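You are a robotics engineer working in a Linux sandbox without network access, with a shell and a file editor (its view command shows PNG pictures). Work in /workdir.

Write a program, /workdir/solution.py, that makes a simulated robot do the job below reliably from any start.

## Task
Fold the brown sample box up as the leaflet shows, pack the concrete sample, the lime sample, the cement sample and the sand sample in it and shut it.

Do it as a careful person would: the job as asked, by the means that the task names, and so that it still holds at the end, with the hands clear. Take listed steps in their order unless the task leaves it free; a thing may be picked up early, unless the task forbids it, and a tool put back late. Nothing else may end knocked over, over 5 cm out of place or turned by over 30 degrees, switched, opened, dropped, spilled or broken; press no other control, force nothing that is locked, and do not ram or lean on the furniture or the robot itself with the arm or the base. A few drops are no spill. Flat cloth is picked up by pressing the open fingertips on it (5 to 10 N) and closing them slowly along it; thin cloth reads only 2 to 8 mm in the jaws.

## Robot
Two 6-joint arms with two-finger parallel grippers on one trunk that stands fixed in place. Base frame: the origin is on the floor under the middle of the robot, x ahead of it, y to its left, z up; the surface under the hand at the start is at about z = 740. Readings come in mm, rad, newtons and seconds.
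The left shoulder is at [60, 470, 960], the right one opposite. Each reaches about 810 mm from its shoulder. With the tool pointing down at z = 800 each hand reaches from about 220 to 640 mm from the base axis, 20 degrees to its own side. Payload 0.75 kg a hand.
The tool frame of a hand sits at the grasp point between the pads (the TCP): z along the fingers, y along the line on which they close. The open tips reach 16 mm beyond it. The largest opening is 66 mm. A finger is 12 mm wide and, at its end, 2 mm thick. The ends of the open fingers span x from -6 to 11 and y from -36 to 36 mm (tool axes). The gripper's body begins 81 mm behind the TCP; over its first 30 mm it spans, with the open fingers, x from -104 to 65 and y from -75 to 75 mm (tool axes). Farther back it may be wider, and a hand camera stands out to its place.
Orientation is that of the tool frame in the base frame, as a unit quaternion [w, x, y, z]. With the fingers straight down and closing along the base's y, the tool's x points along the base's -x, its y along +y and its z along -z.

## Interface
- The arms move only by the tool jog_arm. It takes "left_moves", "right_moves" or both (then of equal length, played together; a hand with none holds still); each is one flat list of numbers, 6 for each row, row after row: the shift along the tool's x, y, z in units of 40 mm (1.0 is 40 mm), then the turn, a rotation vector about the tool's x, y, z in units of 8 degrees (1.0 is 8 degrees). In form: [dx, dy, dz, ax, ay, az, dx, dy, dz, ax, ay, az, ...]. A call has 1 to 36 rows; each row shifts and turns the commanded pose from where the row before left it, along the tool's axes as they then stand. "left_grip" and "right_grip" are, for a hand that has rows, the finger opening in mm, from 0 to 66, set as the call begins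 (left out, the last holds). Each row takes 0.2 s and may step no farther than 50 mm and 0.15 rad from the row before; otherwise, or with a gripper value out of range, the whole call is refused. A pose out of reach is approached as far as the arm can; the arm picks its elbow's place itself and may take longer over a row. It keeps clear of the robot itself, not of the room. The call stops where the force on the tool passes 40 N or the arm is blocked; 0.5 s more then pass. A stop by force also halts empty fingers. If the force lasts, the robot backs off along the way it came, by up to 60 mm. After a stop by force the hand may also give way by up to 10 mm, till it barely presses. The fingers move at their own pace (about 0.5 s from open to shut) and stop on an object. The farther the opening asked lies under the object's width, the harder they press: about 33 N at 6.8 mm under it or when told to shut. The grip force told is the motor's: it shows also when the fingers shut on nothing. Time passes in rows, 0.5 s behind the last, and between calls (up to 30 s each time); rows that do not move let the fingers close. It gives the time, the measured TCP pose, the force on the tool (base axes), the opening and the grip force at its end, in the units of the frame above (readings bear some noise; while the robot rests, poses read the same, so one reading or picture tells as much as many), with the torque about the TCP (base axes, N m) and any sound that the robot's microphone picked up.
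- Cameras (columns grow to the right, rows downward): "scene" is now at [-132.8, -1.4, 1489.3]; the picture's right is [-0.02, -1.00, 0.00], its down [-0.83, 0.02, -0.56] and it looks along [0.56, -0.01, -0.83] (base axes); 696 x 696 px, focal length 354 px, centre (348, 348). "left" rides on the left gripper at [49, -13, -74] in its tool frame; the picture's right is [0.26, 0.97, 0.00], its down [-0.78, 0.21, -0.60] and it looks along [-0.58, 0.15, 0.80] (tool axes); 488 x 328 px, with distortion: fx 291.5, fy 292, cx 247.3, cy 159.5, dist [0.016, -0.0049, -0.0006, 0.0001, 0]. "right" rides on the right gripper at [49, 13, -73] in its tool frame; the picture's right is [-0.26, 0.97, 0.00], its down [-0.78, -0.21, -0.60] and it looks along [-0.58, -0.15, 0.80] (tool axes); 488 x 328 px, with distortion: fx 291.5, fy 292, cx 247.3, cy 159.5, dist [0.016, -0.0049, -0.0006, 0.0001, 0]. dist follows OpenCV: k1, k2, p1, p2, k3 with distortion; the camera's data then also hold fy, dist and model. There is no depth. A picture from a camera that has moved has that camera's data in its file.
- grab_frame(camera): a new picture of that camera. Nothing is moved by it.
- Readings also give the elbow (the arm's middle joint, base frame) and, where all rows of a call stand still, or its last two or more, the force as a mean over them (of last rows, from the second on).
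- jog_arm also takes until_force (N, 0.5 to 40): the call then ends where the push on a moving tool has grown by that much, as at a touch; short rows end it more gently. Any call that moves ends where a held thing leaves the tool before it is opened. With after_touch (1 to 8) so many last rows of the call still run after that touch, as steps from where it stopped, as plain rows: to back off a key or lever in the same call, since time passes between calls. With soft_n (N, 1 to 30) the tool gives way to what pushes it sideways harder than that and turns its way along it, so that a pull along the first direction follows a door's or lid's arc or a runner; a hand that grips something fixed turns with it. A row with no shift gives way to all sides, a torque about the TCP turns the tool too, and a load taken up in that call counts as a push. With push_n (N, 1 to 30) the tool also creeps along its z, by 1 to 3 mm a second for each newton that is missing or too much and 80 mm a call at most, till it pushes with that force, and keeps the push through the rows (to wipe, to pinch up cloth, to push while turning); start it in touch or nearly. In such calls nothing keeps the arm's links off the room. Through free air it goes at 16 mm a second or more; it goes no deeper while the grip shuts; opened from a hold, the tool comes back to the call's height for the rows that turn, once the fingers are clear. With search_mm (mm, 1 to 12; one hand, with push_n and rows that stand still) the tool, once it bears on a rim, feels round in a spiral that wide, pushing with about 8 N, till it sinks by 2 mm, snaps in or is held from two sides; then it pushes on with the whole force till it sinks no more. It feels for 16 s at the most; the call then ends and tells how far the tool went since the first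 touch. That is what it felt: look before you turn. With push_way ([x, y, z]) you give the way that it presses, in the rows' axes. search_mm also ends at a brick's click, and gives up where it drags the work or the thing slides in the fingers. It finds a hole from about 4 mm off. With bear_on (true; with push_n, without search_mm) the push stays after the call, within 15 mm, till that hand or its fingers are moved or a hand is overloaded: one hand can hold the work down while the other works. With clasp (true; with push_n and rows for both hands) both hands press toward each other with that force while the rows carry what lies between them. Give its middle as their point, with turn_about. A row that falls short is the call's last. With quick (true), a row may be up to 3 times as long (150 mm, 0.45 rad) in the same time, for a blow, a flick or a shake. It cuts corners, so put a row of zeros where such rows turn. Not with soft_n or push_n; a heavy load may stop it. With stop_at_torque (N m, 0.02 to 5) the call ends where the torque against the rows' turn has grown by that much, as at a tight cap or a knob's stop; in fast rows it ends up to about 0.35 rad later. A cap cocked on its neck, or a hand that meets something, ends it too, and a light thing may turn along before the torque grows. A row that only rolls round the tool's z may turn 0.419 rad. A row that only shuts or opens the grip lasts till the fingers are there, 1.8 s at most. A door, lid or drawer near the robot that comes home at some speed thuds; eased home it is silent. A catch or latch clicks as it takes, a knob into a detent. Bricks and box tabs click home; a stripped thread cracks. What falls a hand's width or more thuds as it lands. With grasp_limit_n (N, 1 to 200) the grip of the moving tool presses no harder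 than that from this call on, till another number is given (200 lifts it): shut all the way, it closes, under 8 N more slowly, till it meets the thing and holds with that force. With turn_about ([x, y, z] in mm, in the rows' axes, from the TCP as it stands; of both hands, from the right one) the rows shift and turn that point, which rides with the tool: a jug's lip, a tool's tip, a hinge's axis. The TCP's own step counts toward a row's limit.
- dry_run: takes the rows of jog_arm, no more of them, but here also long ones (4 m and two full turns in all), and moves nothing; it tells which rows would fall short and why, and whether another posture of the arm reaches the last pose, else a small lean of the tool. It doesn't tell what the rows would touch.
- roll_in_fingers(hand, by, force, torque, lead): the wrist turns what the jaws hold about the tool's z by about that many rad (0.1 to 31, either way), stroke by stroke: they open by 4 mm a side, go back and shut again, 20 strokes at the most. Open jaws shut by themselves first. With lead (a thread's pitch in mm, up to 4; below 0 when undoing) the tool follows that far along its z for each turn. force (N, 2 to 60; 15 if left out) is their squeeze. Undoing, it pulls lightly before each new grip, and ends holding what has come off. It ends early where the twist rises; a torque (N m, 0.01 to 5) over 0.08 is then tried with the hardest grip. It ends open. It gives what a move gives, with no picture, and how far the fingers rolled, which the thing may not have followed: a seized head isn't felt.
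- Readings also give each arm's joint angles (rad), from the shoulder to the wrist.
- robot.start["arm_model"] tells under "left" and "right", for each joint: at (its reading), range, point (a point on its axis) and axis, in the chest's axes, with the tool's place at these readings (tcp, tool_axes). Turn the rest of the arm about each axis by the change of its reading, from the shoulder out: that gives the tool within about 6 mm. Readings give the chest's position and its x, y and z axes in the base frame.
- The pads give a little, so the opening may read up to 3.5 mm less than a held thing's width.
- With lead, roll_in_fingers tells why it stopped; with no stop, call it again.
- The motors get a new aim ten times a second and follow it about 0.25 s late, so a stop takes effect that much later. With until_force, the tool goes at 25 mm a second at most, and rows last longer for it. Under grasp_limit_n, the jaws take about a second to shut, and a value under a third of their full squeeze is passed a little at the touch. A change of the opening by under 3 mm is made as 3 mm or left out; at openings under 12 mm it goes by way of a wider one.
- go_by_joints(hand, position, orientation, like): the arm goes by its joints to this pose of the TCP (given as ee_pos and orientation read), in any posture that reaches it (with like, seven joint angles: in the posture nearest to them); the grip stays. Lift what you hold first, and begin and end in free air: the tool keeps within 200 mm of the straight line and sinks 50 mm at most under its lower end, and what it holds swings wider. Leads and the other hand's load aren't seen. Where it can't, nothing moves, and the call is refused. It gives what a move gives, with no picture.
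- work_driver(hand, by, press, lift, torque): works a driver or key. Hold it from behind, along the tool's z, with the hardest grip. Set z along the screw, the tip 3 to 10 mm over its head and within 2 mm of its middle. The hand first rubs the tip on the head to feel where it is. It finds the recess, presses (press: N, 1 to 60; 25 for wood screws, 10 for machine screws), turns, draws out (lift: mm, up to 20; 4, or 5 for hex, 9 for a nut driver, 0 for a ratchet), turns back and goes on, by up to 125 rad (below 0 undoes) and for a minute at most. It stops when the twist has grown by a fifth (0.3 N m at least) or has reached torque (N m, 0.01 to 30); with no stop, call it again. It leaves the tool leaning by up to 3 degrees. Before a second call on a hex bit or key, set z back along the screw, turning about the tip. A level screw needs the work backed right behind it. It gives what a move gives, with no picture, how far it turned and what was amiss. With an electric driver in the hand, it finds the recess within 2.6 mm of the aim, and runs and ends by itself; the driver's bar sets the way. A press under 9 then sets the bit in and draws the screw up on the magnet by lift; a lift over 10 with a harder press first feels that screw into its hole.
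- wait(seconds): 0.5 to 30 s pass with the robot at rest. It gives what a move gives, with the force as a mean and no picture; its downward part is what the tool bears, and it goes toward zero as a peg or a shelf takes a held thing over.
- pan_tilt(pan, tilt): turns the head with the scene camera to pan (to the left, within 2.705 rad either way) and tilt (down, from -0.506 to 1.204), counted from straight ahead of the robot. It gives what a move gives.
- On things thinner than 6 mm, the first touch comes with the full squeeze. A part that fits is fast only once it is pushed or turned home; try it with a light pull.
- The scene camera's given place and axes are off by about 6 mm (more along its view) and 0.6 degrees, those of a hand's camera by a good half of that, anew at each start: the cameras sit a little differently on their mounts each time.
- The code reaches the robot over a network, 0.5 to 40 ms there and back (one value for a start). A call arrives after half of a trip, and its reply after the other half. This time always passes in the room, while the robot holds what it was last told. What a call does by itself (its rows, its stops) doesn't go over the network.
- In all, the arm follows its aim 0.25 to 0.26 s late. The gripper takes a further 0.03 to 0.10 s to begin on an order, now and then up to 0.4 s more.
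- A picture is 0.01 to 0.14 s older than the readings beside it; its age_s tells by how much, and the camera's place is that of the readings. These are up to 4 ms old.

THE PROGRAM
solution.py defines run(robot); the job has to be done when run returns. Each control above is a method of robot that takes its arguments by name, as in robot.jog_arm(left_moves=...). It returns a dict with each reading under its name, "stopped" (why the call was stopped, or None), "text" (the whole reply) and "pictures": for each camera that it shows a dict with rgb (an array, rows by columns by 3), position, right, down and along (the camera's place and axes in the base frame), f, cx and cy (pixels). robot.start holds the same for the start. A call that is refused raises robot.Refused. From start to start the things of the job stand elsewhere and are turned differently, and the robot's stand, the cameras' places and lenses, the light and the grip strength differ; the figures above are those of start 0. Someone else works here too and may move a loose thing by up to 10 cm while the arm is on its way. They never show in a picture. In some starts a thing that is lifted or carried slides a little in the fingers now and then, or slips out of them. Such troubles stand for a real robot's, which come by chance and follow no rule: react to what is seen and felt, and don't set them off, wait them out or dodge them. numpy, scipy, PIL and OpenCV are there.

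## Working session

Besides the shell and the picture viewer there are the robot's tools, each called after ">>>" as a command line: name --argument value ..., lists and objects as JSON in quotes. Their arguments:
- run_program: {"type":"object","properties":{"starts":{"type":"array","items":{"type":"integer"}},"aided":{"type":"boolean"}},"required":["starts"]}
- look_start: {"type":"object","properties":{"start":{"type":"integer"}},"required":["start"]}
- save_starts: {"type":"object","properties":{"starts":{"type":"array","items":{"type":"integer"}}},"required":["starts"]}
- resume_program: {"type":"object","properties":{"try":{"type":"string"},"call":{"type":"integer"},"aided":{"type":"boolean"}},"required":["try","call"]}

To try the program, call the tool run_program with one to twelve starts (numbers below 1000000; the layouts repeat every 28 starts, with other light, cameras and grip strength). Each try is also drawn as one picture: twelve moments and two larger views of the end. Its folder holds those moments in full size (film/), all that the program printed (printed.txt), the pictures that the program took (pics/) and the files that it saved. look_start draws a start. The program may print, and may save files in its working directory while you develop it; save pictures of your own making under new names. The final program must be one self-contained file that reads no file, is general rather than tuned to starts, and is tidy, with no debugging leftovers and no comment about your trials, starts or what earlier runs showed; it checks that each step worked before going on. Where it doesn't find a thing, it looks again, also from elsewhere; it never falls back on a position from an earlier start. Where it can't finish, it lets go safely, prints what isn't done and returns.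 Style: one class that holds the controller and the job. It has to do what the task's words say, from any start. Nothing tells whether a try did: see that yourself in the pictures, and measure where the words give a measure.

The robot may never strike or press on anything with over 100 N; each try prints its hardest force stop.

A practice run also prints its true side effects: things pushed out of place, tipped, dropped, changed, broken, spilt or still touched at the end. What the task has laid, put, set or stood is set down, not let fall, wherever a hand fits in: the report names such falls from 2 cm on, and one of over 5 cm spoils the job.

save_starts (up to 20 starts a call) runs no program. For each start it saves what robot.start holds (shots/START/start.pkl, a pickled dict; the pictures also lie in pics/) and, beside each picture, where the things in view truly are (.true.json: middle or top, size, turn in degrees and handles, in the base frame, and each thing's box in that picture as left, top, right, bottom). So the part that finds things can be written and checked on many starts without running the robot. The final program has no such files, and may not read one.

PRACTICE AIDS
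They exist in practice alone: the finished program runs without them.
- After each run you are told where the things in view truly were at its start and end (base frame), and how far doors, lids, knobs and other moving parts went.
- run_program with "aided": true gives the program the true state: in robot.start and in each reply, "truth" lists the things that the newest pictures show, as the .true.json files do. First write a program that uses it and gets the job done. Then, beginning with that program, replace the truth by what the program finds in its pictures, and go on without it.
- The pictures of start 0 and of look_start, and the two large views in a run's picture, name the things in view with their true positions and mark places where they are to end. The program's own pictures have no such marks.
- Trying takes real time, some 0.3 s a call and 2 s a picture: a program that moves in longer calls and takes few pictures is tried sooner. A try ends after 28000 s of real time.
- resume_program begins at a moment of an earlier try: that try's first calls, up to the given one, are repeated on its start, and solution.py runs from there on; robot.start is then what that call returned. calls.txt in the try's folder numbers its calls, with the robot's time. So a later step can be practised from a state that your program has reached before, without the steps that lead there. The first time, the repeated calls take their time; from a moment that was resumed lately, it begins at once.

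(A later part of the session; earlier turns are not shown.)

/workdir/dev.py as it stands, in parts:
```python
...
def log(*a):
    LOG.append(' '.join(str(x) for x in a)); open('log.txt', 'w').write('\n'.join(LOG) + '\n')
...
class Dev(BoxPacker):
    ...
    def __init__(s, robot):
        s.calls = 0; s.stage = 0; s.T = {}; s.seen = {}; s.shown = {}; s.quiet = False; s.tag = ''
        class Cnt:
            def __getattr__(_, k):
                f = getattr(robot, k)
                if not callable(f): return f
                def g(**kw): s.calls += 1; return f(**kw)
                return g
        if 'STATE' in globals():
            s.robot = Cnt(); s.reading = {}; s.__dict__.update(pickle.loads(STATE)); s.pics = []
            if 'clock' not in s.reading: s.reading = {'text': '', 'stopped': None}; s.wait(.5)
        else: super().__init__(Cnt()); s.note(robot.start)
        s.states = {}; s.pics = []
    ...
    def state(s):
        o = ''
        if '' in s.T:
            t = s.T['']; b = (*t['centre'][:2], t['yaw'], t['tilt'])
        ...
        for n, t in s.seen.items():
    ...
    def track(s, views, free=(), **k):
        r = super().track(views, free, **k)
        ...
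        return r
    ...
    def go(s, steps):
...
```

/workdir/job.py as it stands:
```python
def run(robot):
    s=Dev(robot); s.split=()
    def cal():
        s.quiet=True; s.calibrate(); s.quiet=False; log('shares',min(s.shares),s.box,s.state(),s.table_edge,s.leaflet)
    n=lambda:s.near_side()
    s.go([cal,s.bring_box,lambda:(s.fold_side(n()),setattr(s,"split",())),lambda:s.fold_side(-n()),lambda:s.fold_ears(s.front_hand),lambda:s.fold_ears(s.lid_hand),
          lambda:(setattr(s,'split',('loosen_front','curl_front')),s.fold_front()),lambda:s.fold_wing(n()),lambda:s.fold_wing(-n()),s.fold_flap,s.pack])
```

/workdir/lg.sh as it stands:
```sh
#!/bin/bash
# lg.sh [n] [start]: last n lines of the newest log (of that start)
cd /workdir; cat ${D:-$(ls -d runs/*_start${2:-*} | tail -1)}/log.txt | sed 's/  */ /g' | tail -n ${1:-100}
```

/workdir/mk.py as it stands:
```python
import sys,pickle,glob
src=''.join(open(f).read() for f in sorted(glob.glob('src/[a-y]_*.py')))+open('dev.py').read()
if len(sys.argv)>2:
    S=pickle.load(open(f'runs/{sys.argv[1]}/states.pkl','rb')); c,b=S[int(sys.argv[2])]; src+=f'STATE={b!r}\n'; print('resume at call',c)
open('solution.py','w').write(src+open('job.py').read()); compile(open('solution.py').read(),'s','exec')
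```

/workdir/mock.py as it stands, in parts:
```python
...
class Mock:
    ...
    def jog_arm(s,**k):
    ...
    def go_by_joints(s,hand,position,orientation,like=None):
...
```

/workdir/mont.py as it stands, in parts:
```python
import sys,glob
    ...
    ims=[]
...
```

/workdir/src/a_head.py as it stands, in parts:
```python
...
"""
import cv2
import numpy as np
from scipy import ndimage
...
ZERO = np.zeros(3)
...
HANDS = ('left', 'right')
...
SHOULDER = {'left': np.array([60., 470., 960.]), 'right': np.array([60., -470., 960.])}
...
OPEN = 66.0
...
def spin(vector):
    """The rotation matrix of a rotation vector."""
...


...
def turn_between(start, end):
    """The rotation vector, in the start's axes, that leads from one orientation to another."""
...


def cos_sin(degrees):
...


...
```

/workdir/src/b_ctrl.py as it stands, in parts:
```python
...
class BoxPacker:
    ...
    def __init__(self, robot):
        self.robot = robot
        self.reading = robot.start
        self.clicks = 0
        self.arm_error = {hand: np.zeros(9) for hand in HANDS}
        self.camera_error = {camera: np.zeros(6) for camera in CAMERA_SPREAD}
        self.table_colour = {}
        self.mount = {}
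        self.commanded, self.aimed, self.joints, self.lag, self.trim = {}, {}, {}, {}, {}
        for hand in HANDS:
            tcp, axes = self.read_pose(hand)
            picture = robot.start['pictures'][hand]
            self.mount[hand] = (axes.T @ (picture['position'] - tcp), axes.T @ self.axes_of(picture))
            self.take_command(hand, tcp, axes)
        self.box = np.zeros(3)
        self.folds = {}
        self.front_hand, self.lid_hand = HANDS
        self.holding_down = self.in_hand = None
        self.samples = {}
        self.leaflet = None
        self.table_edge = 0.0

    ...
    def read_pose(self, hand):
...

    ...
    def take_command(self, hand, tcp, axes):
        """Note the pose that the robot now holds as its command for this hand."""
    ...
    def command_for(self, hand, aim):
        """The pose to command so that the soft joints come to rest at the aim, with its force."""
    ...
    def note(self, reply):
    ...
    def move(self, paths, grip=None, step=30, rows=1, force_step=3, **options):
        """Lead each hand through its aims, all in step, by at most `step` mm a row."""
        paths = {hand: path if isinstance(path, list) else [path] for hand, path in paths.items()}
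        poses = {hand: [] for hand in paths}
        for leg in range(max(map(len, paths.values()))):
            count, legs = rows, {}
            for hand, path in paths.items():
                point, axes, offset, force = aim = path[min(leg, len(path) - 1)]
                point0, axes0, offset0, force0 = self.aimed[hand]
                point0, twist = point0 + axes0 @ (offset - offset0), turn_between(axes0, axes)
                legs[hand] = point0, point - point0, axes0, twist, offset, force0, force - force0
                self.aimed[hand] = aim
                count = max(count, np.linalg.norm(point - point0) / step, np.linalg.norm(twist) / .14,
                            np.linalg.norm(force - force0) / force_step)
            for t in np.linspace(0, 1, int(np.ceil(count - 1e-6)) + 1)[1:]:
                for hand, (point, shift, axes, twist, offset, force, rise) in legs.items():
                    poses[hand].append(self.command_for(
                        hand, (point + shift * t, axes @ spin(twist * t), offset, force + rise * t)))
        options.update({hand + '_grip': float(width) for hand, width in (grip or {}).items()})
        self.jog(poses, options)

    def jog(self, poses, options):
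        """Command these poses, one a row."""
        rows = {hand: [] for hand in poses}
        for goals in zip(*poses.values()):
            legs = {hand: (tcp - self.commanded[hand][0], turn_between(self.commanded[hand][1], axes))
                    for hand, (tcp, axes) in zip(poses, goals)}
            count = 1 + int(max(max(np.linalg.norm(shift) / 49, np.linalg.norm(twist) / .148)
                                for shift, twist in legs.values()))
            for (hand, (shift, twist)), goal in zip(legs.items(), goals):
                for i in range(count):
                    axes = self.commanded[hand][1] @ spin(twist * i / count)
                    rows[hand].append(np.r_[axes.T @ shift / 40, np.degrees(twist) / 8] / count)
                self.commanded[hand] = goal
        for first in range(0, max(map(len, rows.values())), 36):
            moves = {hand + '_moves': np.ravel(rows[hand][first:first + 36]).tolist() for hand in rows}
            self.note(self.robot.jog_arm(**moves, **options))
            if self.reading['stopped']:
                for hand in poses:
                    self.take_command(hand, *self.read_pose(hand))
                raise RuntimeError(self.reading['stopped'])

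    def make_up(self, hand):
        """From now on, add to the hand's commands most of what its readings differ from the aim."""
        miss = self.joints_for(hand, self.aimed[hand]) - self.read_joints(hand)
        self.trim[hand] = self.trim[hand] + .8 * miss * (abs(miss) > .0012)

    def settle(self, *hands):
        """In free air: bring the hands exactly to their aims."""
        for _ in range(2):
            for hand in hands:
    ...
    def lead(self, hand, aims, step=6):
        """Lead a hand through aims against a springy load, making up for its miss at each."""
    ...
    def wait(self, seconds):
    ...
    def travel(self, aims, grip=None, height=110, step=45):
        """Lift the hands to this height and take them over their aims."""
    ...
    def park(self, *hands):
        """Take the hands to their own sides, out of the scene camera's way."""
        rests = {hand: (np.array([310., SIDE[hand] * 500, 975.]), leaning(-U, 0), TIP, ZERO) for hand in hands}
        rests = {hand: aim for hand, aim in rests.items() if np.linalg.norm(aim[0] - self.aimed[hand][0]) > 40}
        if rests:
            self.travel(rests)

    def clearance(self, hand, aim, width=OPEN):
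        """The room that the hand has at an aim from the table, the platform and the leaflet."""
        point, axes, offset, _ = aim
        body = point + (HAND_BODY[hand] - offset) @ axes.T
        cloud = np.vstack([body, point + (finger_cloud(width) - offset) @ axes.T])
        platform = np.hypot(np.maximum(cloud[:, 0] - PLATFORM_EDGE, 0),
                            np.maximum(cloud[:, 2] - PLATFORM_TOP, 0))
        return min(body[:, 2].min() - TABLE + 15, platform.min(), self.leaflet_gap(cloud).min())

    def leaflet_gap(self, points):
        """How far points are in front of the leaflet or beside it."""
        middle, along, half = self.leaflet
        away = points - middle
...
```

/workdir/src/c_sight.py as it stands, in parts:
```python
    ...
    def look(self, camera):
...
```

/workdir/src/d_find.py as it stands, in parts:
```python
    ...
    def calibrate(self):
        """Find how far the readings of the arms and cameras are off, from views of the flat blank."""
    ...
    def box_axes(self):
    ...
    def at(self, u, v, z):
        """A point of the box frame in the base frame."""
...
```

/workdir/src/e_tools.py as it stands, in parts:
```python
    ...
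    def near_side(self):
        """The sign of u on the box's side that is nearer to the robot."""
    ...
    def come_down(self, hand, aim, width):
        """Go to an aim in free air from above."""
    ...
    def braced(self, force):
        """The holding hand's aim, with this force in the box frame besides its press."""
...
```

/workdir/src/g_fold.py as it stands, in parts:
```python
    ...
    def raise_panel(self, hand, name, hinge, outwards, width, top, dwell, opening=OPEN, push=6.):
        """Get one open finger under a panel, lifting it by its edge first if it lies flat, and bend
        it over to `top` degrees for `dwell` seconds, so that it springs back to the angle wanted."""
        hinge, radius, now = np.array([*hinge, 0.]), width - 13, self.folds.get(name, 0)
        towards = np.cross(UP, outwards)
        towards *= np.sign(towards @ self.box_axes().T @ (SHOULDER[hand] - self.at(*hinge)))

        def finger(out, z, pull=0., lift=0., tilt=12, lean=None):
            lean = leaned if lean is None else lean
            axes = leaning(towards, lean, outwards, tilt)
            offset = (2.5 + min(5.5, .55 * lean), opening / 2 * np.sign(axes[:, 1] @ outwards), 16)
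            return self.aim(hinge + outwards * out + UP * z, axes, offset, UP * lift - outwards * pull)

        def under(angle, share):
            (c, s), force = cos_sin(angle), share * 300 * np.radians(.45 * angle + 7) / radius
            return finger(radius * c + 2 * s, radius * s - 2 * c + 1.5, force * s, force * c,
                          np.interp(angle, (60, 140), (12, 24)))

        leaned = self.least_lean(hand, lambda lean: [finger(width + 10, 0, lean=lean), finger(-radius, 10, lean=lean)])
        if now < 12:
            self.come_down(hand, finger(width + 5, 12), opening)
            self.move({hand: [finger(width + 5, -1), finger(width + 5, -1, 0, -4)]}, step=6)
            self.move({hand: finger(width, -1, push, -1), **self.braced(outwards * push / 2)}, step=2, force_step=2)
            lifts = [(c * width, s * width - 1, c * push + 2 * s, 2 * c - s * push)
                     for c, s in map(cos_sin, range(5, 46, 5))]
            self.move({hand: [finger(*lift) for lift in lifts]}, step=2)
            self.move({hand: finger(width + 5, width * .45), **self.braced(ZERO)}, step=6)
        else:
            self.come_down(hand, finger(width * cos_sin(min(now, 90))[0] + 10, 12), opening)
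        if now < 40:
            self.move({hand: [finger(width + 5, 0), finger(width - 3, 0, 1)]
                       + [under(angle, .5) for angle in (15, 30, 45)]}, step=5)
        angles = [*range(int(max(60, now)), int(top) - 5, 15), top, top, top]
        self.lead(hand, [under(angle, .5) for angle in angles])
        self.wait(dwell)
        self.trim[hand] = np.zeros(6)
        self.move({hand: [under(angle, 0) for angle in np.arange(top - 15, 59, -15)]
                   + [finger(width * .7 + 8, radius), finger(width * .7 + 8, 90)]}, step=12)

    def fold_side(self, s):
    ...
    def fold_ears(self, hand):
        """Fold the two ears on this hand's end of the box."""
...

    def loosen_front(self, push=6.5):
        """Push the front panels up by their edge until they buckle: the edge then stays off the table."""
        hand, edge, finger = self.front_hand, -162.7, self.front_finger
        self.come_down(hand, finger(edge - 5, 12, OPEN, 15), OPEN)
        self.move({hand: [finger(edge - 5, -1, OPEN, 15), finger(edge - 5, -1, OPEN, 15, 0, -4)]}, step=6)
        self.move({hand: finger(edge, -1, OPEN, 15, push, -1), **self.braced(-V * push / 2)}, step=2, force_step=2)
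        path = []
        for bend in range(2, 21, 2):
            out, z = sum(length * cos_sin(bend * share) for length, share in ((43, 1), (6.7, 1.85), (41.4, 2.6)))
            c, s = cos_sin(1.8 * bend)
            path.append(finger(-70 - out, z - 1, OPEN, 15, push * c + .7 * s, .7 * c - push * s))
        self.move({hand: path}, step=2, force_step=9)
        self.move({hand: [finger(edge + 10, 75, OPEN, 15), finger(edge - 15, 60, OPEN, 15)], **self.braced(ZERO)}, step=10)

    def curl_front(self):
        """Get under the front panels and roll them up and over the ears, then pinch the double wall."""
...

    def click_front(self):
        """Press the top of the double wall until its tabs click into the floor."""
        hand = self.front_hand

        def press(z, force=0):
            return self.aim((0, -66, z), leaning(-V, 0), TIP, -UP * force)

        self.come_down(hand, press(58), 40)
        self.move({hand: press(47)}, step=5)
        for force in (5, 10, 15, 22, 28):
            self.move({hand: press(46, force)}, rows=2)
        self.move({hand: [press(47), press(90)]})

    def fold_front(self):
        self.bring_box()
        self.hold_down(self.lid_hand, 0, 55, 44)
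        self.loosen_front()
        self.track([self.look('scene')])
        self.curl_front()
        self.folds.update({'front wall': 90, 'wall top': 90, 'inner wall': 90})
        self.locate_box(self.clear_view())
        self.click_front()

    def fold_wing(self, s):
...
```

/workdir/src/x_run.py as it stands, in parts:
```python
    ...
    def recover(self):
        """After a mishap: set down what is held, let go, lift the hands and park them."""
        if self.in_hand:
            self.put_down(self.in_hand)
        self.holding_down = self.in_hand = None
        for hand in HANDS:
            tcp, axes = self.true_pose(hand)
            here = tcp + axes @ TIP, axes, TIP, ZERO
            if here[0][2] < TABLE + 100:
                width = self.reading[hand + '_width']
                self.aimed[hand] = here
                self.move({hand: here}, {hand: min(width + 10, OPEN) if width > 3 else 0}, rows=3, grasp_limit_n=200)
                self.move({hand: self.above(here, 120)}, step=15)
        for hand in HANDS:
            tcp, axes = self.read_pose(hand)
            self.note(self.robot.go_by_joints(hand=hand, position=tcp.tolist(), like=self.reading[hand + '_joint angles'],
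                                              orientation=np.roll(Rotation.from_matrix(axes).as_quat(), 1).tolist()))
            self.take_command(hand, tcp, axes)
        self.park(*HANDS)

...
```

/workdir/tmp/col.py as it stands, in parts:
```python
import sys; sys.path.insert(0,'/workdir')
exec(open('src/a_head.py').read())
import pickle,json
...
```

```bash
cd /workdir && ./lg.sh 400 | head -32 | cut -c1-150; python3 mont.py runs/039_start17/film/* -c 4 -s .5 >/dev/null; ls runs/039_start17/film runs/039_start17/pics
```

```text
=== stage 6 after call 288
travel box(398,56,178.0,t0) 
track ['scene'] 1.00 [404.4 56.5 178.7] 
[595] hold_down r(-1,56,2)e(-1,1,0)w0F(0,-2,23) 
track ['scene'] 1.00 [404.6 56.6 178.6] 
[602] loosen_front l(1,-169,-1)e(1,-1,0) 
[604] loosen_front l(1,-169,-1)e(1,-2,0)F(5,-2,13) 
[605] loosen_front l(2,-162,-1)e(2,1,0)F(10,-19,10) r(-2,56,2)e(-2,1,-1)w0F(2,7,24) box(398,55,178.0,t0) 
[606] loosen_front l(2,-162,1)e(2,-1,-4)F(1,-15,-5) 
[607] loosen_front l(2,-162,4)e(2,-1,-6)F(1,-15,-7) box(398,55,179.0,t0) fw=3 
[608] loosen_front l(2,-161,10)e(2,-2,-6)F(1,-14,-5) iw=4 wt=4 
[609] loosen_front l(1,-159,18)e(1,-1,-4)F(1,-14,-4) box(399,55,178.0,t0) iw=8 wt=9 
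[610] loosen_front l(2,-157,24)e(2,-1,-3)F(2,-15,-2) iw=12 wt=12 fw=4 
[612] loosen_front l(1,-155,29)e(1,-1,-3)F(2,-15,-2) iw=14 wt=15 
[613] loosen_front l(1,-143,39)e(1,8,2)F(-2,-8,0) wt=40 fw=1 
[614] loosen_front l(16,-120,43)e(16,28,1)F(1,0,-4) wt=17 iw=-1 
[615] loosen_front l(16,-119,45)e(16,26,-1)F(0,0,-5) 
[616] loosen_front l(15,-118,48)e(15,24,-2)F(-1,0,-5) 
[617] loosen_front l(1,-155,71)e(1,-2,-4) r(-2,56,2)e(-2,1,0)w0F(0,1,24) 
[618] loosen_front l(0,-180,57)e(0,-2,-3) r(-2,56,2)e(-2,1,-1)w0F(0,1,24) 
track ['scene'] 0.96 [405.1 56.3 178.7] 
[620] curl_front l(1,-174,28)e(1,-1,-2)w0 
[621] curl_front l(-1,-174,12)e(-1,-1,0)w0 
[623] curl_front l(1,-171,2)e(1,0,0)w0 
[624] curl_front l(3,-156,2)e(3,-3,0)w0F(8,-9,5) iw=-0 wt=16 
[625] curl_front l(3,-153,12)e(3,-2,-2)w0F(-2,-3,-4) box(399,54,178.0,t0) iw=3 wt=24 
[626] curl_front l(2,-148,24)e(2,-3,-2)w0F(2,-2,-5) iw=5 wt=29 fw=6 
[627] curl_front l(2,-140,36)e(2,-1,-3)w0F(-1,-1,-7) iw=6 wt=33 fw=14 
[629] curl_front l(2,-129,53)e(2,-2,-2)w0F(1,-2,-6) iw=9 wt=38 fw=21 
[631] curl_front l(2,-108,68)e(2,-3,-4)w0F(1,-2,-6) fw=40 
[632] curl_front l(1,-89,75)e(1,-3,0)w0F(5,-7,2) fw=56 
[634] curl_front l(0,-65,71)e(0,-3,-1)w0F(6,-7,2) iw=8 wt=37 fw=77 FE-=87 S-=83 
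runs/039_start17/film:
00_254s.png
01_284s.png
02_321s.png
03_359s.png
04_401s.png
05_433s.png
06_480s.png
07_506s.png
08_563s.png
09_586s.png
10_595s.png
11_645s.png

runs/039_start17/pics:
328_right.json
328_right.png
330_scene.json
330_scene.png
331_scene.json
331_scene.png
337_scene.json
337_scene.png
357_scene.json
357_scene.png
```

```bash
cd /workdir && python3 - <<'E'
s=open('src/b_ctrl.py').read()
a=s.index("    def jog(self"); b=s.index("    def make_up")
s=s[:a]+'''    def jog(self, poses, options):
        """Command these poses, one a row. Card that springs from the fingers is no reason to stop."""
        goals, repeats = list(zip(*poses.values())), 3
        while goals:
            rows, reached = [], []
            for goal in goals:
                legs = [(tcp - self.commanded[hand][0], turn_between(self.commanded[hand][1], axes))
                        for hand, (tcp, axes) in zip(poses, goal)]
                count = 1 + int(max(max(np.linalg.norm(shift) / 49, np.linalg.norm(twist) / .148)
                                    for shift, twist in legs))
                if len(rows) + count > 36:
                    break
                rows += [[np.r_[(self.commanded[hand][1] @ spin(twist * i / count)).T @ shift / 40, np.degrees(twist) / 8]
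                          / count for hand, (shift, twist) in zip(poses, legs)] for i in range(count)]
                reached.append(len(rows))
                self.commanded.update(zip(poses, goal))
            moves = {hand + '_moves': np.array(rows)[:, i].ravel().tolist() for i, hand in enumerate(poses)}
            self.note(self.robot.jog_arm(**moves, **options))
            if stop := self.reading['stopped']:
                repeats -= 1
                if self.in_hand or 'left the tool' not in stop or not repeats:
                    for hand in poses:
                        self.take_command(hand, *self.read_pose(hand))
                    raise RuntimeError(stop)
                self.commanded.update({hand: self.read_pose(hand) for hand in poses})
                reached = [row for row in reached if row < int(re.search(r'\\d+', stop).group())]
            goals = goals[len(reached):]

'''+s[b:]
open('src/b_ctrl.py','w').write(s)
s=open('src/a_head.py').read()
s=s.replace('import cv2\n','import re\n\nimport cv2\n')
open('src/a_head.py','w').write(s)
E
python3 mk.py 038_start17 6
```

```text
resume at call 288
```

>>> resume_program --try "038_start17" --call 288 --aided true

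```text
start 17: the program ran to its end; ended at 961 s after 253 calls; force stops 0; side effects: none; picture: runs/040_start17/film.png
truly, at the start (base frame, mm): brown sample box middle [391.0, 48.0, 741.0], turned 176.0 degrees; concrete sample middle [378.0, -331.0, 754.0], turned 176.0 degrees; brown sample box inside top [391.0, 46.0, 743.0], turned 176.0 degrees; lime sample middle [557.0, 234.0, 756.0], turned 34.0 degrees; cement sample middle [508.0, -288.0, 756.0], turned -67.0 degrees; sand sample middle [570.0, 377.0, 756.0], turned -175.0 degrees; brown sample box lid middle [377.0, -133.0, 741.0], turned to 0.0 degrees (shut 90.0, open 0.0); brown sample box lid flap middle [371.0, -216.0, 741.0], turned to 0.0 degrees (shut 90.0, open 0.0); brown sample box wall top middle [400.0, 166.0, 741.0], turned to -0.0 degrees (shut 90.0, open 0.0); brown sample box inner wall middle [402.0, 190.0, 741.0], turned to 0.0 degrees (shut 90.0, open 0.0); brown sample box front wall middle [398.0, 141.0, 741.0], turned to -0.0 degrees (shut 90.0, open 0.0); brown sample box left lid wing middle [480.0, -143.0, 741.0], turned to 0.0 degrees (shut 90.0, open 0.0); brown sample box right front ear middle [285.0, 152.0, 741.0], turned to -0.0 degrees (shut 90.0, open 0.0); brown sample box right lid wing middle [274.0, -128.0, 741.0], turned to 0.0 degrees (shut 90.0, open 0.0); brown sample box back wall middle [384.0, -45.0, 741.0], turned to -0.0 degrees (shut 90.0, open 0.0); brown sample box left front ear middle [511.0, 135.0, 741.0], turned to -0.0 degrees (shut 90.0, open 0.0)
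truly, at the end (base frame, mm): brown sample box middle [387.0, 79.0, 741.0], turned -177.0 degrees; concrete sample middle [353.0, 52.0, 757.0], turned 3.0 degrees; brown sample box inside top [388.0, 77.0, 743.0], turned -177.0 degrees; lime sample middle [351.0, 98.0, 759.0], turned -31.0 degrees; cement sample middle [431.0, 34.0, 759.0], turned -49.0 degrees; sand sample middle [570.0, 377.0, 756.0], turned -175.0 degrees; brown sample box inner wall middle [383.0, 160.0, 790.0], turned to 69.9 degrees (shut 90.0, open 0.0); brown sample box lid flap middle [400.0, -178.0, 756.0], turned to 56.4 degrees (shut 90.0, open 0.0); brown sample box front wall middle [383.0, 165.0, 758.0], turned to 49.5 degrees (shut 90.0, open 0.0)
truly, parts that move: brown sample box lid turns from 90 (shut) to 0 (open) degrees: 0 at the start, -0.1 to 0.2 on the way, -0 at the end; brown sample box lid flap turns from 90 (shut) to 0 (open) degrees: 0 at the start, 0 to 107 on the way, 56.4 at the end; brown sample box wall top turns from 90 (shut) to 0 (open) degrees: -0 at the start, -0 to 63.3 on the way, 35.1 at the end; brown sample box inner wall turns from 90 (shut) to 0 (open) degrees: 0 at the start, -1.2 to 118.5 on the way, 69.9 at the end; brown sample box front wall turns from 90 (shut) to 0 (open) degrees: -0 at the start, -0.1 to 91.8 on the way, 49.5 at the end; brown sample box left lid wing turns from 90 (shut) to 0 (open) degrees: 0 at the start, 0 to 172 on the way, 89.6 at the end; brown sample box right front ear turns from 90 (shut) to 0 (open) degrees: -0 at the start, -0 to 100.5 on the way, 86.3 at the end; brown sample box right lid wing turns from 90 (shut) to 0 (open) degrees: 0 at the start, 0 to 1.5 on the way, 1.5 at the end
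```

```bash
cd /workdir && ./lg.sh 400 | awk '/w1[34]F/{f=1} f' | cut -c1-150
```

```text
[636] curl_front l(-2,-42,62)e(-2,3,3)w14F(-8,6,2) iw=11 wt=50 FE+=98 
[637] curl_front l(-1,-42,62)e(-1,2,3)w28F(-7,6,1) 
[638] curl_front l(-1,-42,61)e(-1,3,3)w45F(-8,5,2) wt=51 iw=10 
[639] curl_front l(0,-41,62)e(0,4,4)w62F(-6,5,2) 
[640] curl_front l(1,-43,61)e(1,2,3)w62F(-1,2,7) iw=9 
[642] curl_front l(0,-63,39)e(0,-3,-1)w49F(9,-9,8) wt=58 iw=13 FE-=102 FE+=100 S+=82 
[643] curl_front l(-2,-56,36)e(-2,-1,2)w44F(6,-7,9) iw=29 S+=83 
[644] curl_front l(-3,-54,32)e(-3,1,4)w42F(6,-9,13) wt=53 iw=46 FE-=100 FE+=99 S-=84 
[645] curl_front l(0,-55,21)e(0,1,-1)w37F(5,-5,7) box(400,54,178.0,t0) wt=59 iw=67 fw=90 FE-=94 FE+=94 S+=85 S-=85 
[648] curl_front l(1,-58,15)e(1,1,-1)w31F(-2,-2,4) iw=81 fw=87 wt=62 FE-=89 FE+=89 S+=87 
[650] curl_front l(2,-60,11)e(2,1,1)w22F(0,-4,8) box(400,52,179.0,t0) iw=95 fw=88 wt=63 S-=87 
[652] curl_front l(1,-61,5)e(1,0,-3)w18F(5,-4,3) iw=104 
[653] curl_front l(2,-64,3)e(2,-1,-5)w15F(-6,5,1) box(400,53,178.0,t0) fw=89 iw=109 S+=88 
[654] curl_front l(2,-66,2)e(2,-2,-6)w12F(-7,7,-4) box(399,54,178.0,t0) iw=113 
[656] curl_front l(3,-69,2)e(3,-3,-6)w9F(-3,2,-4) box(399,55,178.0,t0) fw=90 iw=118 wt=61 
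[657] curl_front l(2,-70,3)e(2,-2,-5)w8F(-7,7,0) box(398,56,178.0,t0) 
[658] curl_front l(2,-71,2)e(2,-2,-6)w8F(-7,7,1) box(398,57,177.0,t0) 
[659] curl_front l(2,-73,2)e(2,-5,-6)w8F(5,-3,3) box(398,59,178.0,t0) 
[660] curl_front l(2,-73,2)e(2,-5,-6)w8F(5,-3,4) 
[662] curl_front l(2,-72,2)e(2,-4,-6)w8F(5,-3,5) box(398,59,177.0,t0) 
[663] curl_front l(3,-72,2)e(3,-4,-6)w8F(4,-3,5) 
[665] curl_front l(0,-69,5)e(0,-1,-3)w24 box(401,62,178.0,t0) iw=109 fw=88 wt=47 BE-=90 
[667] curl_front l(0,-69,78)e(0,-1,-2)w25 box(400,66,178.0,t0) iw=70 wt=35 fw=52 FE-=84 FE+=86 S+=86 
[669] lift_off r(-11,38,64)e(-9,-16,36)w0 S-=84 
track ['scene'] 0.83 [406. 66.7 178.7] 
settle iw=72 
[681] click_front l(-1,-63,49)e(-1,3,2)w40 iw=82 fw=49 S-=86 
[682] click_front l(0,-62,47)e(0,4,1)w40F(0,2,10) iw=85 FE-=86 FE+=88 S-=89 S+=89 
[683] click_front l(-1,-62,46)e(-1,4,0)w40F(2,0,15) iw=87 S-=90 S+=90 
[684] click_front l(-1,-62,46)e(-1,4,0)w40F(0,0,20) FE-=87 
[685] click_front l(-1,-62,46)e(-1,4,0)w40F(3,0,27) 
[686] click_front l(-1,-62,46)e(-1,4,0)w40F(-3,4,35) iw=89 
[688] click_front l(1,-64,86)e(1,2,-4)w40 box(397,69,179.0,t0) iw=70 FE-=84 FE+=86 S-=84 S+=86 
=== stage 7 after call 371
track ['scene'] 0.82 [403.2 69.7 179. ] 
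[702] hold_down l(-36,165,2)e(-1,-1,-1)w0F(-5,10,22) box(397,70,179.0,t0) 
track ['scene'] 0.81 [403.4 70.3 179. ] 
[711] raise_panel r(130,188,-1)e(2,0,0)F(2,1,6) 
[712] raise_panel r(120,190,0)e(-3,2,1)F(14,5,3) l(-36,164,1)e(-1,-3,-2)w0F(-2,1,23) box(396,71,179.0,t0) 
[716] raise_panel r(88,200,25)e(-25,12,0)F(0,-2,-4) box(397,71,179.0,t0) W+=1 
[718] raise_panel r(127,190,16)e(-1,2,0) l(-37,163,2)e(-2,-3,-1)w0F(-6,6,24) 
[721] raise_panel r(94,191,20)e(-11,3,4)F(0,1,-5) 
[722] lead r(94,192,21)e(-6,4,0)F(0,-1,-6) 
[722] lead r(87,192,24)e(-8,4,0)F(-3,-5,-3) 
[723] lead r(83,192,25)e(-6,4,0)F(-4,-7,-4) 
[724] lead r(80,190,25)e(-2,2,1)F(-3,-5,-2) 
[725] lead r(77,190,22)e(0,2,-1)F(0,0,2) 
[726] lead r(75,189,17)e(4,1,-3)F(0,-1,3) 
[727] lead r(75,188,11)e(7,0,-4)F(2,5,2) 
[728] lead r(75,181,5)e(11,-7,-3)F(3,5,2) 
[729] lead r(73,186,3)e(9,-2,-5)F(-4,-6,-4) 
[729] lead r(65,187,8)e(1,-1,1)F(-3,-4,-3) 
[735] raise_panel r(112,175,115)e(-8,-13,25) 
[737] lift_off l(-36,160,19)e(2,-2,-9)w0 box(395,75,180.0,t0) 
track ['scene', 'right'] 0.84 [401. 75.1 179.9] ('wing', 1)=3 
=== stage 8 after call 407
track ['scene'] 0.82 [401.2 75.1 179.7] 
[760] hold_down l(34,165,2)e(-1,-1,-1)w0F(1,2,24) 
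track ['scene'] 0.84 [400.7 75.3 179.7] 
[770] raise_panel r(-131,185,1)e(-3,-3,2)F(3,2,4) 
[771] raise_panel r(-121,184,3)e(2,-4,4)F(-24,-7,-5) l(32,165,2)e(-2,-1,-1)w0F(4,2,26) W-=4 
[775] raise_panel r(-107,184,29)e(5,-4,5)F(-17,-5,0) box(395,75,179.0,t0) W-=55 
[776] raise_panel r(-131,188,20)e(-2,0,3) l(32,165,2)e(-2,-1,-1)w0F(2,-1,23) W-=24 
[779] raise_panel r(-101,187,17)e(4,-1,0)F(-15,-9,-6) W-=60 
[780] lead r(-97,187,20)e(3,-1,0)F(-14,-7,-6) W-=69 
[781] lead r(-92,184,28)e(3,-4,5)F(4,9,-1) W-=81 
[782] lead r(-87,184,29)e(2,-4,4)F(3,6,1) W-=92 
[783] lead r(-79,183,26)e(3,-5,1)F(4,7,6) W-=109 
[784] lead r(-72,183,21)e(5,-5,-1)F(2,4,5) W-=128 
[785] lead r(-65,183,15)e(6,-5,-5)F(6,4,5) W-=150 
[786] lead r(-63,187,8)e(5,-1,-7)F(-5,-6,4) W-=168 
[786] lead r(-70,194,5)e(-6,6,-3)F(-4,-8,9) W-=172 
[787] lead r(-72,194,9)e(-8,6,2)F(7,3,5) W-=155 
[788] lead r(-74,196,10)e(-10,8,2)F(-6,-5,5) 
[794] raise_panel r(-127,179,119)e(-7,-9,29) W-=90 
[796] lift_off l(32,163,23)e(0,-2,-5)w0 box(394,75,180.0,t0) 
track ['scene', 'right'] 1.06 [400. 75.4 179.8] ('wing', -1)=94 
=== stage 9 after call 443
track ['scene'] 0.81 [399.8 75. 179.8] 
[820] hold_down l(36,166,2)e(1,1,0)w0F(1,3,26) box(394,74,180.0,t0) 
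track ['scene'] 0.85 [399.9 74.9 179.8] 
[827] raise_panel r(-34,286,0)e(1,-1,1)w44F(3,2,11) 
[829] raise_panel r(-36,279,1)e(-1,-3,2)w46F(6,16,4) l(36,165,2)e(0,0,-1)w0F(2,-5,28) box(393,75,180.0,t0) 
[833] raise_panel r(-22,245,25)e(13,-27,2)w44F(0,-1,-6) box(392,76,-179.0,t0) fl=5 
[834] raise_panel r(-34,286,14)e(1,-1,-1)w44 l(35,165,3)e(0,0,0)w0F(-1,3,24) 
[837] raise_panel r(-39,273,12)e(-4,9,-3)w45F(0,7,-7) box(389,78,-178.0,t0) fl=22 
[838] lead r(-41,261,26)e(-6,1,7)w45F(-1,8,-2) box(388,79,-177.0,t0) fl=52 
[838] lead r(-32,237,27)e(3,-18,5)w44F(-8,0,0) fl=100 
[839] lead r(-27,234,25)e(8,-15,2)w44F(-7,0,0) fl=107 
[840] lead r(-26,235,24)e(9,-9,1)w44F(-2,1,5) 
[841] lead r(-27,237,17)e(8,-3,-4)w44F(1,4,7) fl=105 
[842] lead r(-29,241,16)e(6,0,-5)w44F(0,3,-3) fl=94 
[842] lead r(-33,242,17)e(2,1,-4)w44F(1,2,-5) fl=91 
[847] raise_panel r(-40,267,114)e(-5,-12,24)w44 box(387,79,-177.0,t0) fl=56 
[849] lift_off l(33,161,19)e(0,-2,-9)w0 
track ['scene', 'right'] 0.92 [393.9 79.9 183.1] flap=60 
=== stage 10 after call 476
track ['scene'] 0.82 [393.5 79.6 183.2] 
[867] carry r(7,396,112)e(-4,-15,16) 
[869] carry r(16,389,70)e(-6,-18,17) 
[872] carry r(29,403,20)e(-3,-3,1) 
[874] carry r(30,402,19)e(-2,-4,0)w39 
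[876] carry r(28,407,83)e(-4,2,0)w39 
[885] carry r(35,26,38)e(-2,-1,2)w39 
[888] carry r(37,25,27)e(0,-2,5)w39F(0,-1,2) 
[889] carry r(38,26,24)e(1,-1,2)w49F(4,9,2) 
[890] carry r(38,25,80)e(1,-2,0)w49 
track ['scene'] 0.81 [393.5 79.8 183.2] 
[902] carry l(-112,-337,96)e(3,1,-3) 
[904] carry l(-114,-335,54)e(2,2,0) 
[907] carry l(-116,-337,19)e(0,0,0) 
[909] carry l(-116,-337,18)e(0,0,-1)w46 
[911] carry l(-117,-338,81)e(-1,-1,-2)w46 
[919] carry l(36,-23,38)e(-1,0,2)w45 
[922] carry l(36,-20,27)e(-1,3,5)w45F(-1,0,12) 
[924] carry l(36,-22,23)e(-1,1,1)w55F(-1,1,3) 
[925] carry l(37,-23,79)e(0,0,-1)w55 
track ['scene'] 0.83 [393.5 79.6 183.2] 
[934] carry r(-93,442,99)e(-3,-15,19) 
[936] carry r(-109,401,68)e(-6,-18,22) BE+=91 
[939] carry r(-113,395,21)e(-3,-3,2) 
[941] carry r(-114,395,22)e(-4,-3,3)w43 
[943] carry r(-110,401,80)e(0,2,-3)w43 
[951] carry r(-39,31,37)e(1,-2,2)w43 
[954] carry r(-40,31,24)e(0,-2,2)w43F(6,6,3) 
[955] carry r(-41,31,23)e(-1,-2,2)w53F(-3,-3,-1) S-=83 
[957] carry r(-38,33,76)e(2,0,-4)w53 
track ['scene'] 0.83 [393.6 79.1 183.1] 
Traceback (most recent call last):
 File "solution.py", line 1403, in go
 if f: s.attempt(f) if getattr(s, 'retry', 0) else f()
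 ~^^
 File "solution.py", line 1097, in pack
 raise RuntimeError(f'the {name} does not stand in the box')
RuntimeError: the cement sample does not stand in the box
```

```bash
cd /workdir && python3 - <<'E'
s=open('src/b_ctrl.py').read()
a=s.index("    def jog(self"); b=s.index("    def make_up")
s=s[:a]+'''    def rows_to(self, goals):
        """The rows of one call that lead through the first of these goals (a pose for each hand),
        and the number of the row at which each is reached."""
        rows, ends = {hand: [] for hand in goals[0]}, [0]
        for goal in goals:
            legs = {hand: (tcp - self.commanded[hand][0], turn_between(self.commanded[hand][1], axes))
                    for hand, (tcp, axes) in goal.items()}
            count = 1 + int(max(max(np.linalg.norm(shift) / 49, np.linalg.norm(twist) / .148)
                                for shift, twist in legs.values()))
            if ends[-1] + count > 36:
                break
            for hand, (shift, twist) in legs.items():
                for i in range(count):
                    axes = self.commanded[hand][1] @ spin(twist * i / count)
                    rows[hand] += (np.r_[axes.T @ shift / 40, np.degrees(twist) / 8] / count).tolist()
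            ends.append(ends[-1] + count)
            self.commanded.update(goal)
        return {hand + '_moves': moves for hand, moves in rows.items()}, ends[1:]

    def jog(self, goals, options):
        """Command these goals, one a row. Card that springs from the fingers is no reason to give up."""
        repeats = 3
        while goals:
            moves, ends = self.rows_to(goals)
            self.note(self.robot.jog_arm(**moves, **options))
            if stop := self.reading['stopped']:
                self.in_step, repeats = False, repeats - 1
                if self.in_hand or 'left the tool' not in stop or not repeats:
                    for hand in HANDS:
                        self.take_command(hand, *self.read_pose(hand))
                    raise RuntimeError(stop)
                goals = [{**self.commanded, **goal} for goal in goals]
                self.commanded = {hand: self.read_pose(hand) for hand in HANDS}
                ends = [end for end in ends if end < int(re.search(r'\\d+', stop).group())]
            goals = goals[len(ends):]

'''+s[b:]
s=s.replace("        poses = {hand: [] for hand in paths}\n","        goals = []\n")
s=s.replace('''                for hand, (point, shift, axes, twist, offset, force, rise) in legs.items():
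                    poses[hand].append(self.command_for(
                        hand, (point + shift * t, axes @ spin(twist * t), offset, force + rise * t)))
''','''                goals.append({
                    hand: self.command_for(hand, (point + shift * t, axes @ spin(twist * t), offset, force + rise * t))
                    for hand, (point, shift, axes, twist, offset, force, rise) in legs.items()})
''')
s=s.replace("self.jog(poses, options)","self.jog(goals, options)")
s=s.replace('''        if rests:
            self.travel(rests)
''','''        if rests:
            self.travel(rests)
        if len(hands) == 2 and not self.in_step:
            self.get_in_step()

    def get_in_step(self):
        """A stop leaves the robot's command unknown by some millimetres: set it outright."""
        for hand in HANDS:
            tcp, axes = self.read_pose(hand)
            self.note(self.robot.go_by_joints(
                hand=hand, position=tcp.tolist(), like=self.reading[hand + '_joint angles'],
                orientation=np.roll(Rotation.from_matrix(axes).as_quat(), 1).tolist()))
            self.commanded[hand] = tcp, axes
        self.in_step = True
''')
s=s.replace("        self.clicks = 0\n","        self.clicks = 0\n        self.in_step = True\n")
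open('src/b_ctrl.py','w').write(s)

s=open('src/x_run.py').read()
a=s.index("        for hand in HANDS:\n            tcp, axes = self.read_pose(hand)"); b=s.index("        self.park(*HANDS)")
s=s[:a]+s[b:]
open('src/x_run.py','w').write(s)

s=open('src/g_fold.py').read()
a=s.index("    def loosen_front"); b=s.index("    def click_front")
s=s[:a]+'''    def crease_wall_top(self, push=6.5):
        """Push the front panels up by their edge until the wall top's crease gives, and bend that over."""
        hand, edge, finger = self.front_hand, -162.7, self.front_finger
        self.come_down(hand, finger(edge - 5, 12, OPEN, 15), OPEN)
        self.move({hand: [finger(edge - 5, -1, OPEN, 15), finger(edge - 5, -1, OPEN, 15, 0, -4)]}, step=6)
        self.move({hand: finger(edge, -1, OPEN, 15, push, -1), **self.braced(-V * push / 2)}, step=2, force_step=2)
        path = []
        for bend in range(2, 15, 2):
            out, z = sum(length * cos_sin(bend * share) for length, share in ((43, 1), (6.7, 1.85), (41.4, 2.6)))
            c, s = cos_sin(1.8 * bend)
            path.append(finger(-70 - out, z - 1, OPEN, 15, push * c + .7 * s, .7 * c - push * s))
        self.move({hand: path}, step=2, force_step=9)
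        self.move({hand: [finger(-142, 32, OPEN, 15, 4, -1), finger(-122, 36, OPEN, 15, 3)], **self.braced(-V)}, step=3)
        self.lead(hand, [finger(v, z, OPEN, 15, 2.5, -1) for v, z in ((-108, 38), (-97, 36), (-92, 33))], step=4)
        self.wait(1)
        self.trim[hand] = np.zeros(6)
        self.move({hand: [finger(-110, 36, OPEN, 15), finger(-145, 30, OPEN, 15), finger(-150, 70, OPEN, 15)],
                   **self.braced(ZERO)}, step=12)

    def roll_front(self):
        """Roll the inner wall over the ears with the inner finger while the outer one keeps the front
        wall upright, then pinch the double wall."""
        hand, finger = self.front_hand, self.front_finger
        self.come_down(hand, finger(-108, 68, -66, 40), 62)
        self.move({hand: [finger(v, z, -66, 40, push, lift) for v, z, push, lift in
                          ((-90, 70, 0, 0), (-75, 73, 1, 0), (-58, 70, 1, -1), (-45, 62, 1, -2))]}, step=5)
        for outer, inner in (((-79, 24), (-41, 56)), ((-73, 21), (-37, 47)), ((-73, 17), (-37, 39)),
                             ((-73, 13), (-39, 30)), ((-73, 10), (-44, 21)), ((-73, 9), (-50, 13))):
            across = np.subtract(inner, outer)
            self.make_up(hand)
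            self.move({hand: finger(*np.add(inner, outer) / 2, 0, np.degrees(np.arctan2(*across[::-1])), 2, -3)},
                      {hand: np.hypot(*across)}, step=4, rows=2)
        for width in (19, 16, 13, 10, 7, 4):
            self.make_up(hand)
            self.move({hand: finger(max(width, 9) / 2 - 73, 11, 0, 0)}, {hand: width}, step=4, rows=2)
        self.move({hand: finger(-68.5, 11, 0, 0, 0, -15)}, rows=2)
        for limit in (15, 8, 4):
            self.move({hand: self.aimed[hand]}, {hand: 0}, rows=4, grasp_limit_n=limit)
        self.move({hand: finger(-68.5, 11, 0, 0)}, {hand: 24}, rows=3, grasp_limit_n=200)
        self.move({hand: finger(-68.5, 80, 0, 0)}, step=15)

'''+s[b:]
s=s.replace('''        self.loosen_front()
        self.track([self.look('scene')])
        self.curl_front()
''','''        self.crease_wall_top()
        self.folds['wall top'] = 57
        self.track([self.look('scene')], ['wall top'])
        self.raise_panel(self.front_hand, 'front wall', (0, -71.6), -V, 45, 90, 3)
        self.folds['front wall'] = 48
        self.track([self.look('scene')], ['front wall'])
        self.roll_front()
''')
s=s.replace('''        self.lead(hand, [under(angle, .5) for angle in angles])
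''','''        self.lead(hand, [under(angle, .5) for angle in angles])
        if top > 150:
            self.move({hand: finger(-radius, 5, 0, -8, 24)}, step=4)
''').replace("angles = [*range(int(max(60, now)), int(top) - 5, 15), top, top, top]","angles = [*range(int(max(60, now)), int(min(top, 150)) - 5, 15)] + [min(top, 150)] * (3 if top < 150 else 1)")
s=s.replace('''            self.come_down(hand, finger(width + 5, 12), opening)
''','''            self.come_down(hand, finger(width + (30 if name == 'front wall' else 5), 12), opening)
''')
s=s.replace('''        towards *= np.sign(towards @ self.box_axes().T @ (SHOULDER[hand] - self.at(*hinge)))''','''        towards *= np.sign(towards @ self.box_axes().T @ (SHOULDER[hand] - self.at(*hinge)))''')
open('src/g_fold.py','w').write(s)
s=open('dev.py').read()
s=s.replace("s.robot = Cnt(); s.reading = {};","s.robot = Cnt(); s.reading = {}; s.in_step = True;")
open('dev.py','w').write(s)
E
cat > job.py <<'E'
def run(robot):
    s=Dev(robot); s.split=('crease_wall_top','roll_front','raise_panel')
    def cal():
        s.quiet=True; s.calibrate(); s.quiet=False; log('shares',min(s.shares),s.box,s.state(),s.table_edge,s.leaflet)
    n=lambda:s.near_side()
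    s.go([cal,s.bring_box,lambda:s.fold_side(n()),lambda:s.fold_side(-n()),lambda:s.fold_ears(s.front_hand),lambda:s.fold_ears(s.lid_hand),
          s.fold_front,lambda:(setattr(s,"split",()),s.fold_wing(n())),lambda:s.fold_wing(-n()),s.fold_flap,s.pack])
E
python3 mk.py && N=1 python3 mock.py 0 17 2>&1 | cut -c1-300; python3 mk.py 038_start17 6
```

```text
0 t=795 {} === stage 11 after call 496
17 t=756 {} === stage 11 after call 458
resume at call 288
```

>>> resume_program --try "038_start17" --call 288 --aided true

```text
start 17: the program ran to its end; ended at 676 s after 81 calls; force stops 1, the hardest at 40 N; side effects: parcel is still touched; parcel front is still touched; parcel inner is still touched; picture: runs/041_start17/film.png
truly, at the start (base frame, mm): brown sample box middle [391.0, 48.0, 741.0], turned 176.0 degrees; concrete sample middle [378.0, -331.0, 754.0], turned 176.0 degrees; brown sample box inside top [391.0, 46.0, 743.0], turned 176.0 degrees; lime sample middle [557.0, 234.0, 756.0], turned 34.0 degrees; cement sample middle [508.0, -288.0, 756.0], turned -67.0 degrees; sand sample middle [570.0, 377.0, 756.0], turned -175.0 degrees; brown sample box lid middle [377.0, -133.0, 741.0], turned to 0.0 degrees (shut 90.0, open 0.0); brown sample box lid flap middle [371.0, -216.0, 741.0], turned to 0.0 degrees (shut 90.0, open 0.0); brown sample box wall top middle [400.0, 166.0, 741.0], turned to -0.0 degrees (shut 90.0, open 0.0); brown sample box inner wall middle [402.0, 190.0, 741.0], turned to 0.0 degrees (shut 90.0, open 0.0); brown sample box front wall middle [398.0, 141.0, 741.0], turned to -0.0 degrees (shut 90.0, open 0.0); brown sample box left lid wing middle [480.0, -143.0, 741.0], turned to 0.0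 degrees (shut 90.0, open 0.0); brown sample box right front ear middle [285.0, 152.0, 741.0], turned to -0.0 degrees (shut 90.0, open 0.0); brown sample box right lid wing middle [274.0, -128.0, 741.0], turned to 0.0 degrees (shut 90.0, open 0.0); brown sample box back wall middle [384.0, -45.0, 741.0], turned to -0.0 degrees (shut 90.0, open 0.0); brown sample box left front ear middle [511.0, 135.0, 741.0], turned to -0.0 degrees (shut 90.0, open 0.0)
truly, at the end (base frame, mm): brown sample box middle [404.0, 50.0, 741.0], turned 177.0 degrees; concrete sample middle [378.0, -331.0, 754.0], turned 176.0 degrees; brown sample box inside top [404.0, 48.0, 743.0], turned 177.0 degrees; lime sample middle [485.0, 423.0, 756.0], turned 64.0 degrees; cement sample middle [515.0, -323.0, 756.0], turned -67.0 degrees; sand sample middle [570.0, 377.0, 756.0], turned -175.0 degrees; brown sample box wall top middle [408.0, 117.0, 785.0], turned to 85.9 degrees (shut 90.0, open 0.0); brown sample box inner wall middle [406.0, 93.0, 780.0], turned to 16.0 degrees (shut 90.0, open 0.0); brown sample box back wall middle [399.0, -44.0, 742.0], turned to 0.2 degrees (shut 90.0, open 0.0); brown sample box left back ear middle [466.0, -22.0, 762.0], turned to 90.8 degrees (shut 90.0, open 0.0); brown sample box right back ear middle [334.0, -14.0, 762.0], turned to 91.8 degrees (shut 90.0, open 0.0); brown sample box left side middle [495.0, 44.0, 763.0], turned to 91.8 degrees (shut 90.0, open 0.0); brown sample box right side middle [313.0, 55.0, 763.0], turned to 91.8 degrees (shut 90.0, open 0.0); brown sample box lid middle [393.0, -131.0, 742.0], turned to -0.2 degrees (shut 90.0, open 0.0); brown sample box right lid wing middle [290.0, -128.0, 742.0], turned to 0.1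 degrees (shut 90.0, open 0.0); brown sample box lid flap middle [389.0, -215.0, 742.0], turned to 0.1 degrees (shut 90.0, open 0.0)
truly, parts that move: brown sample box lid turns from 90 (shut) to 0 (open) degrees: 0 at the start, -0.2 to 0 on the way, -0.2 at the end; brown sample box lid flap turns from 90 (shut) to 0 (open) degrees: 0 at the start, 0 to 0.1 on the way, 0.1 at the end; brown sample box wall top turns from 90 (shut) to 0 (open) degrees: -0 at the start, -0 to 114.8 on the way, 85.9 at the end; brown sample box inner wall turns from 90 (shut) to 0 (open) degrees: 0 at the start, 0 to 16 on the way, 16 at the end; brown sample box front wall turns from 90 (shut) to 0 (open) degrees: -0 at the start, -0.3 to 91.8 on the way, 91.3 at the end; brown sample box left lid wing turns from 90 (shut) to 0 (open) degrees: 0 at the start, 0 to 0.1 on the way, 0.1 at the end; brown sample box right front ear turns from 90 (shut) to 0 (open) degrees: -0 at the start, -0 to 111.3 on the way, 108.5 at the end; brown sample box right lid wing turns from 90 (shut) to 0 (open) degrees: 0 at the start, 0 to 0.1 on the way, 0.1 at the end
```

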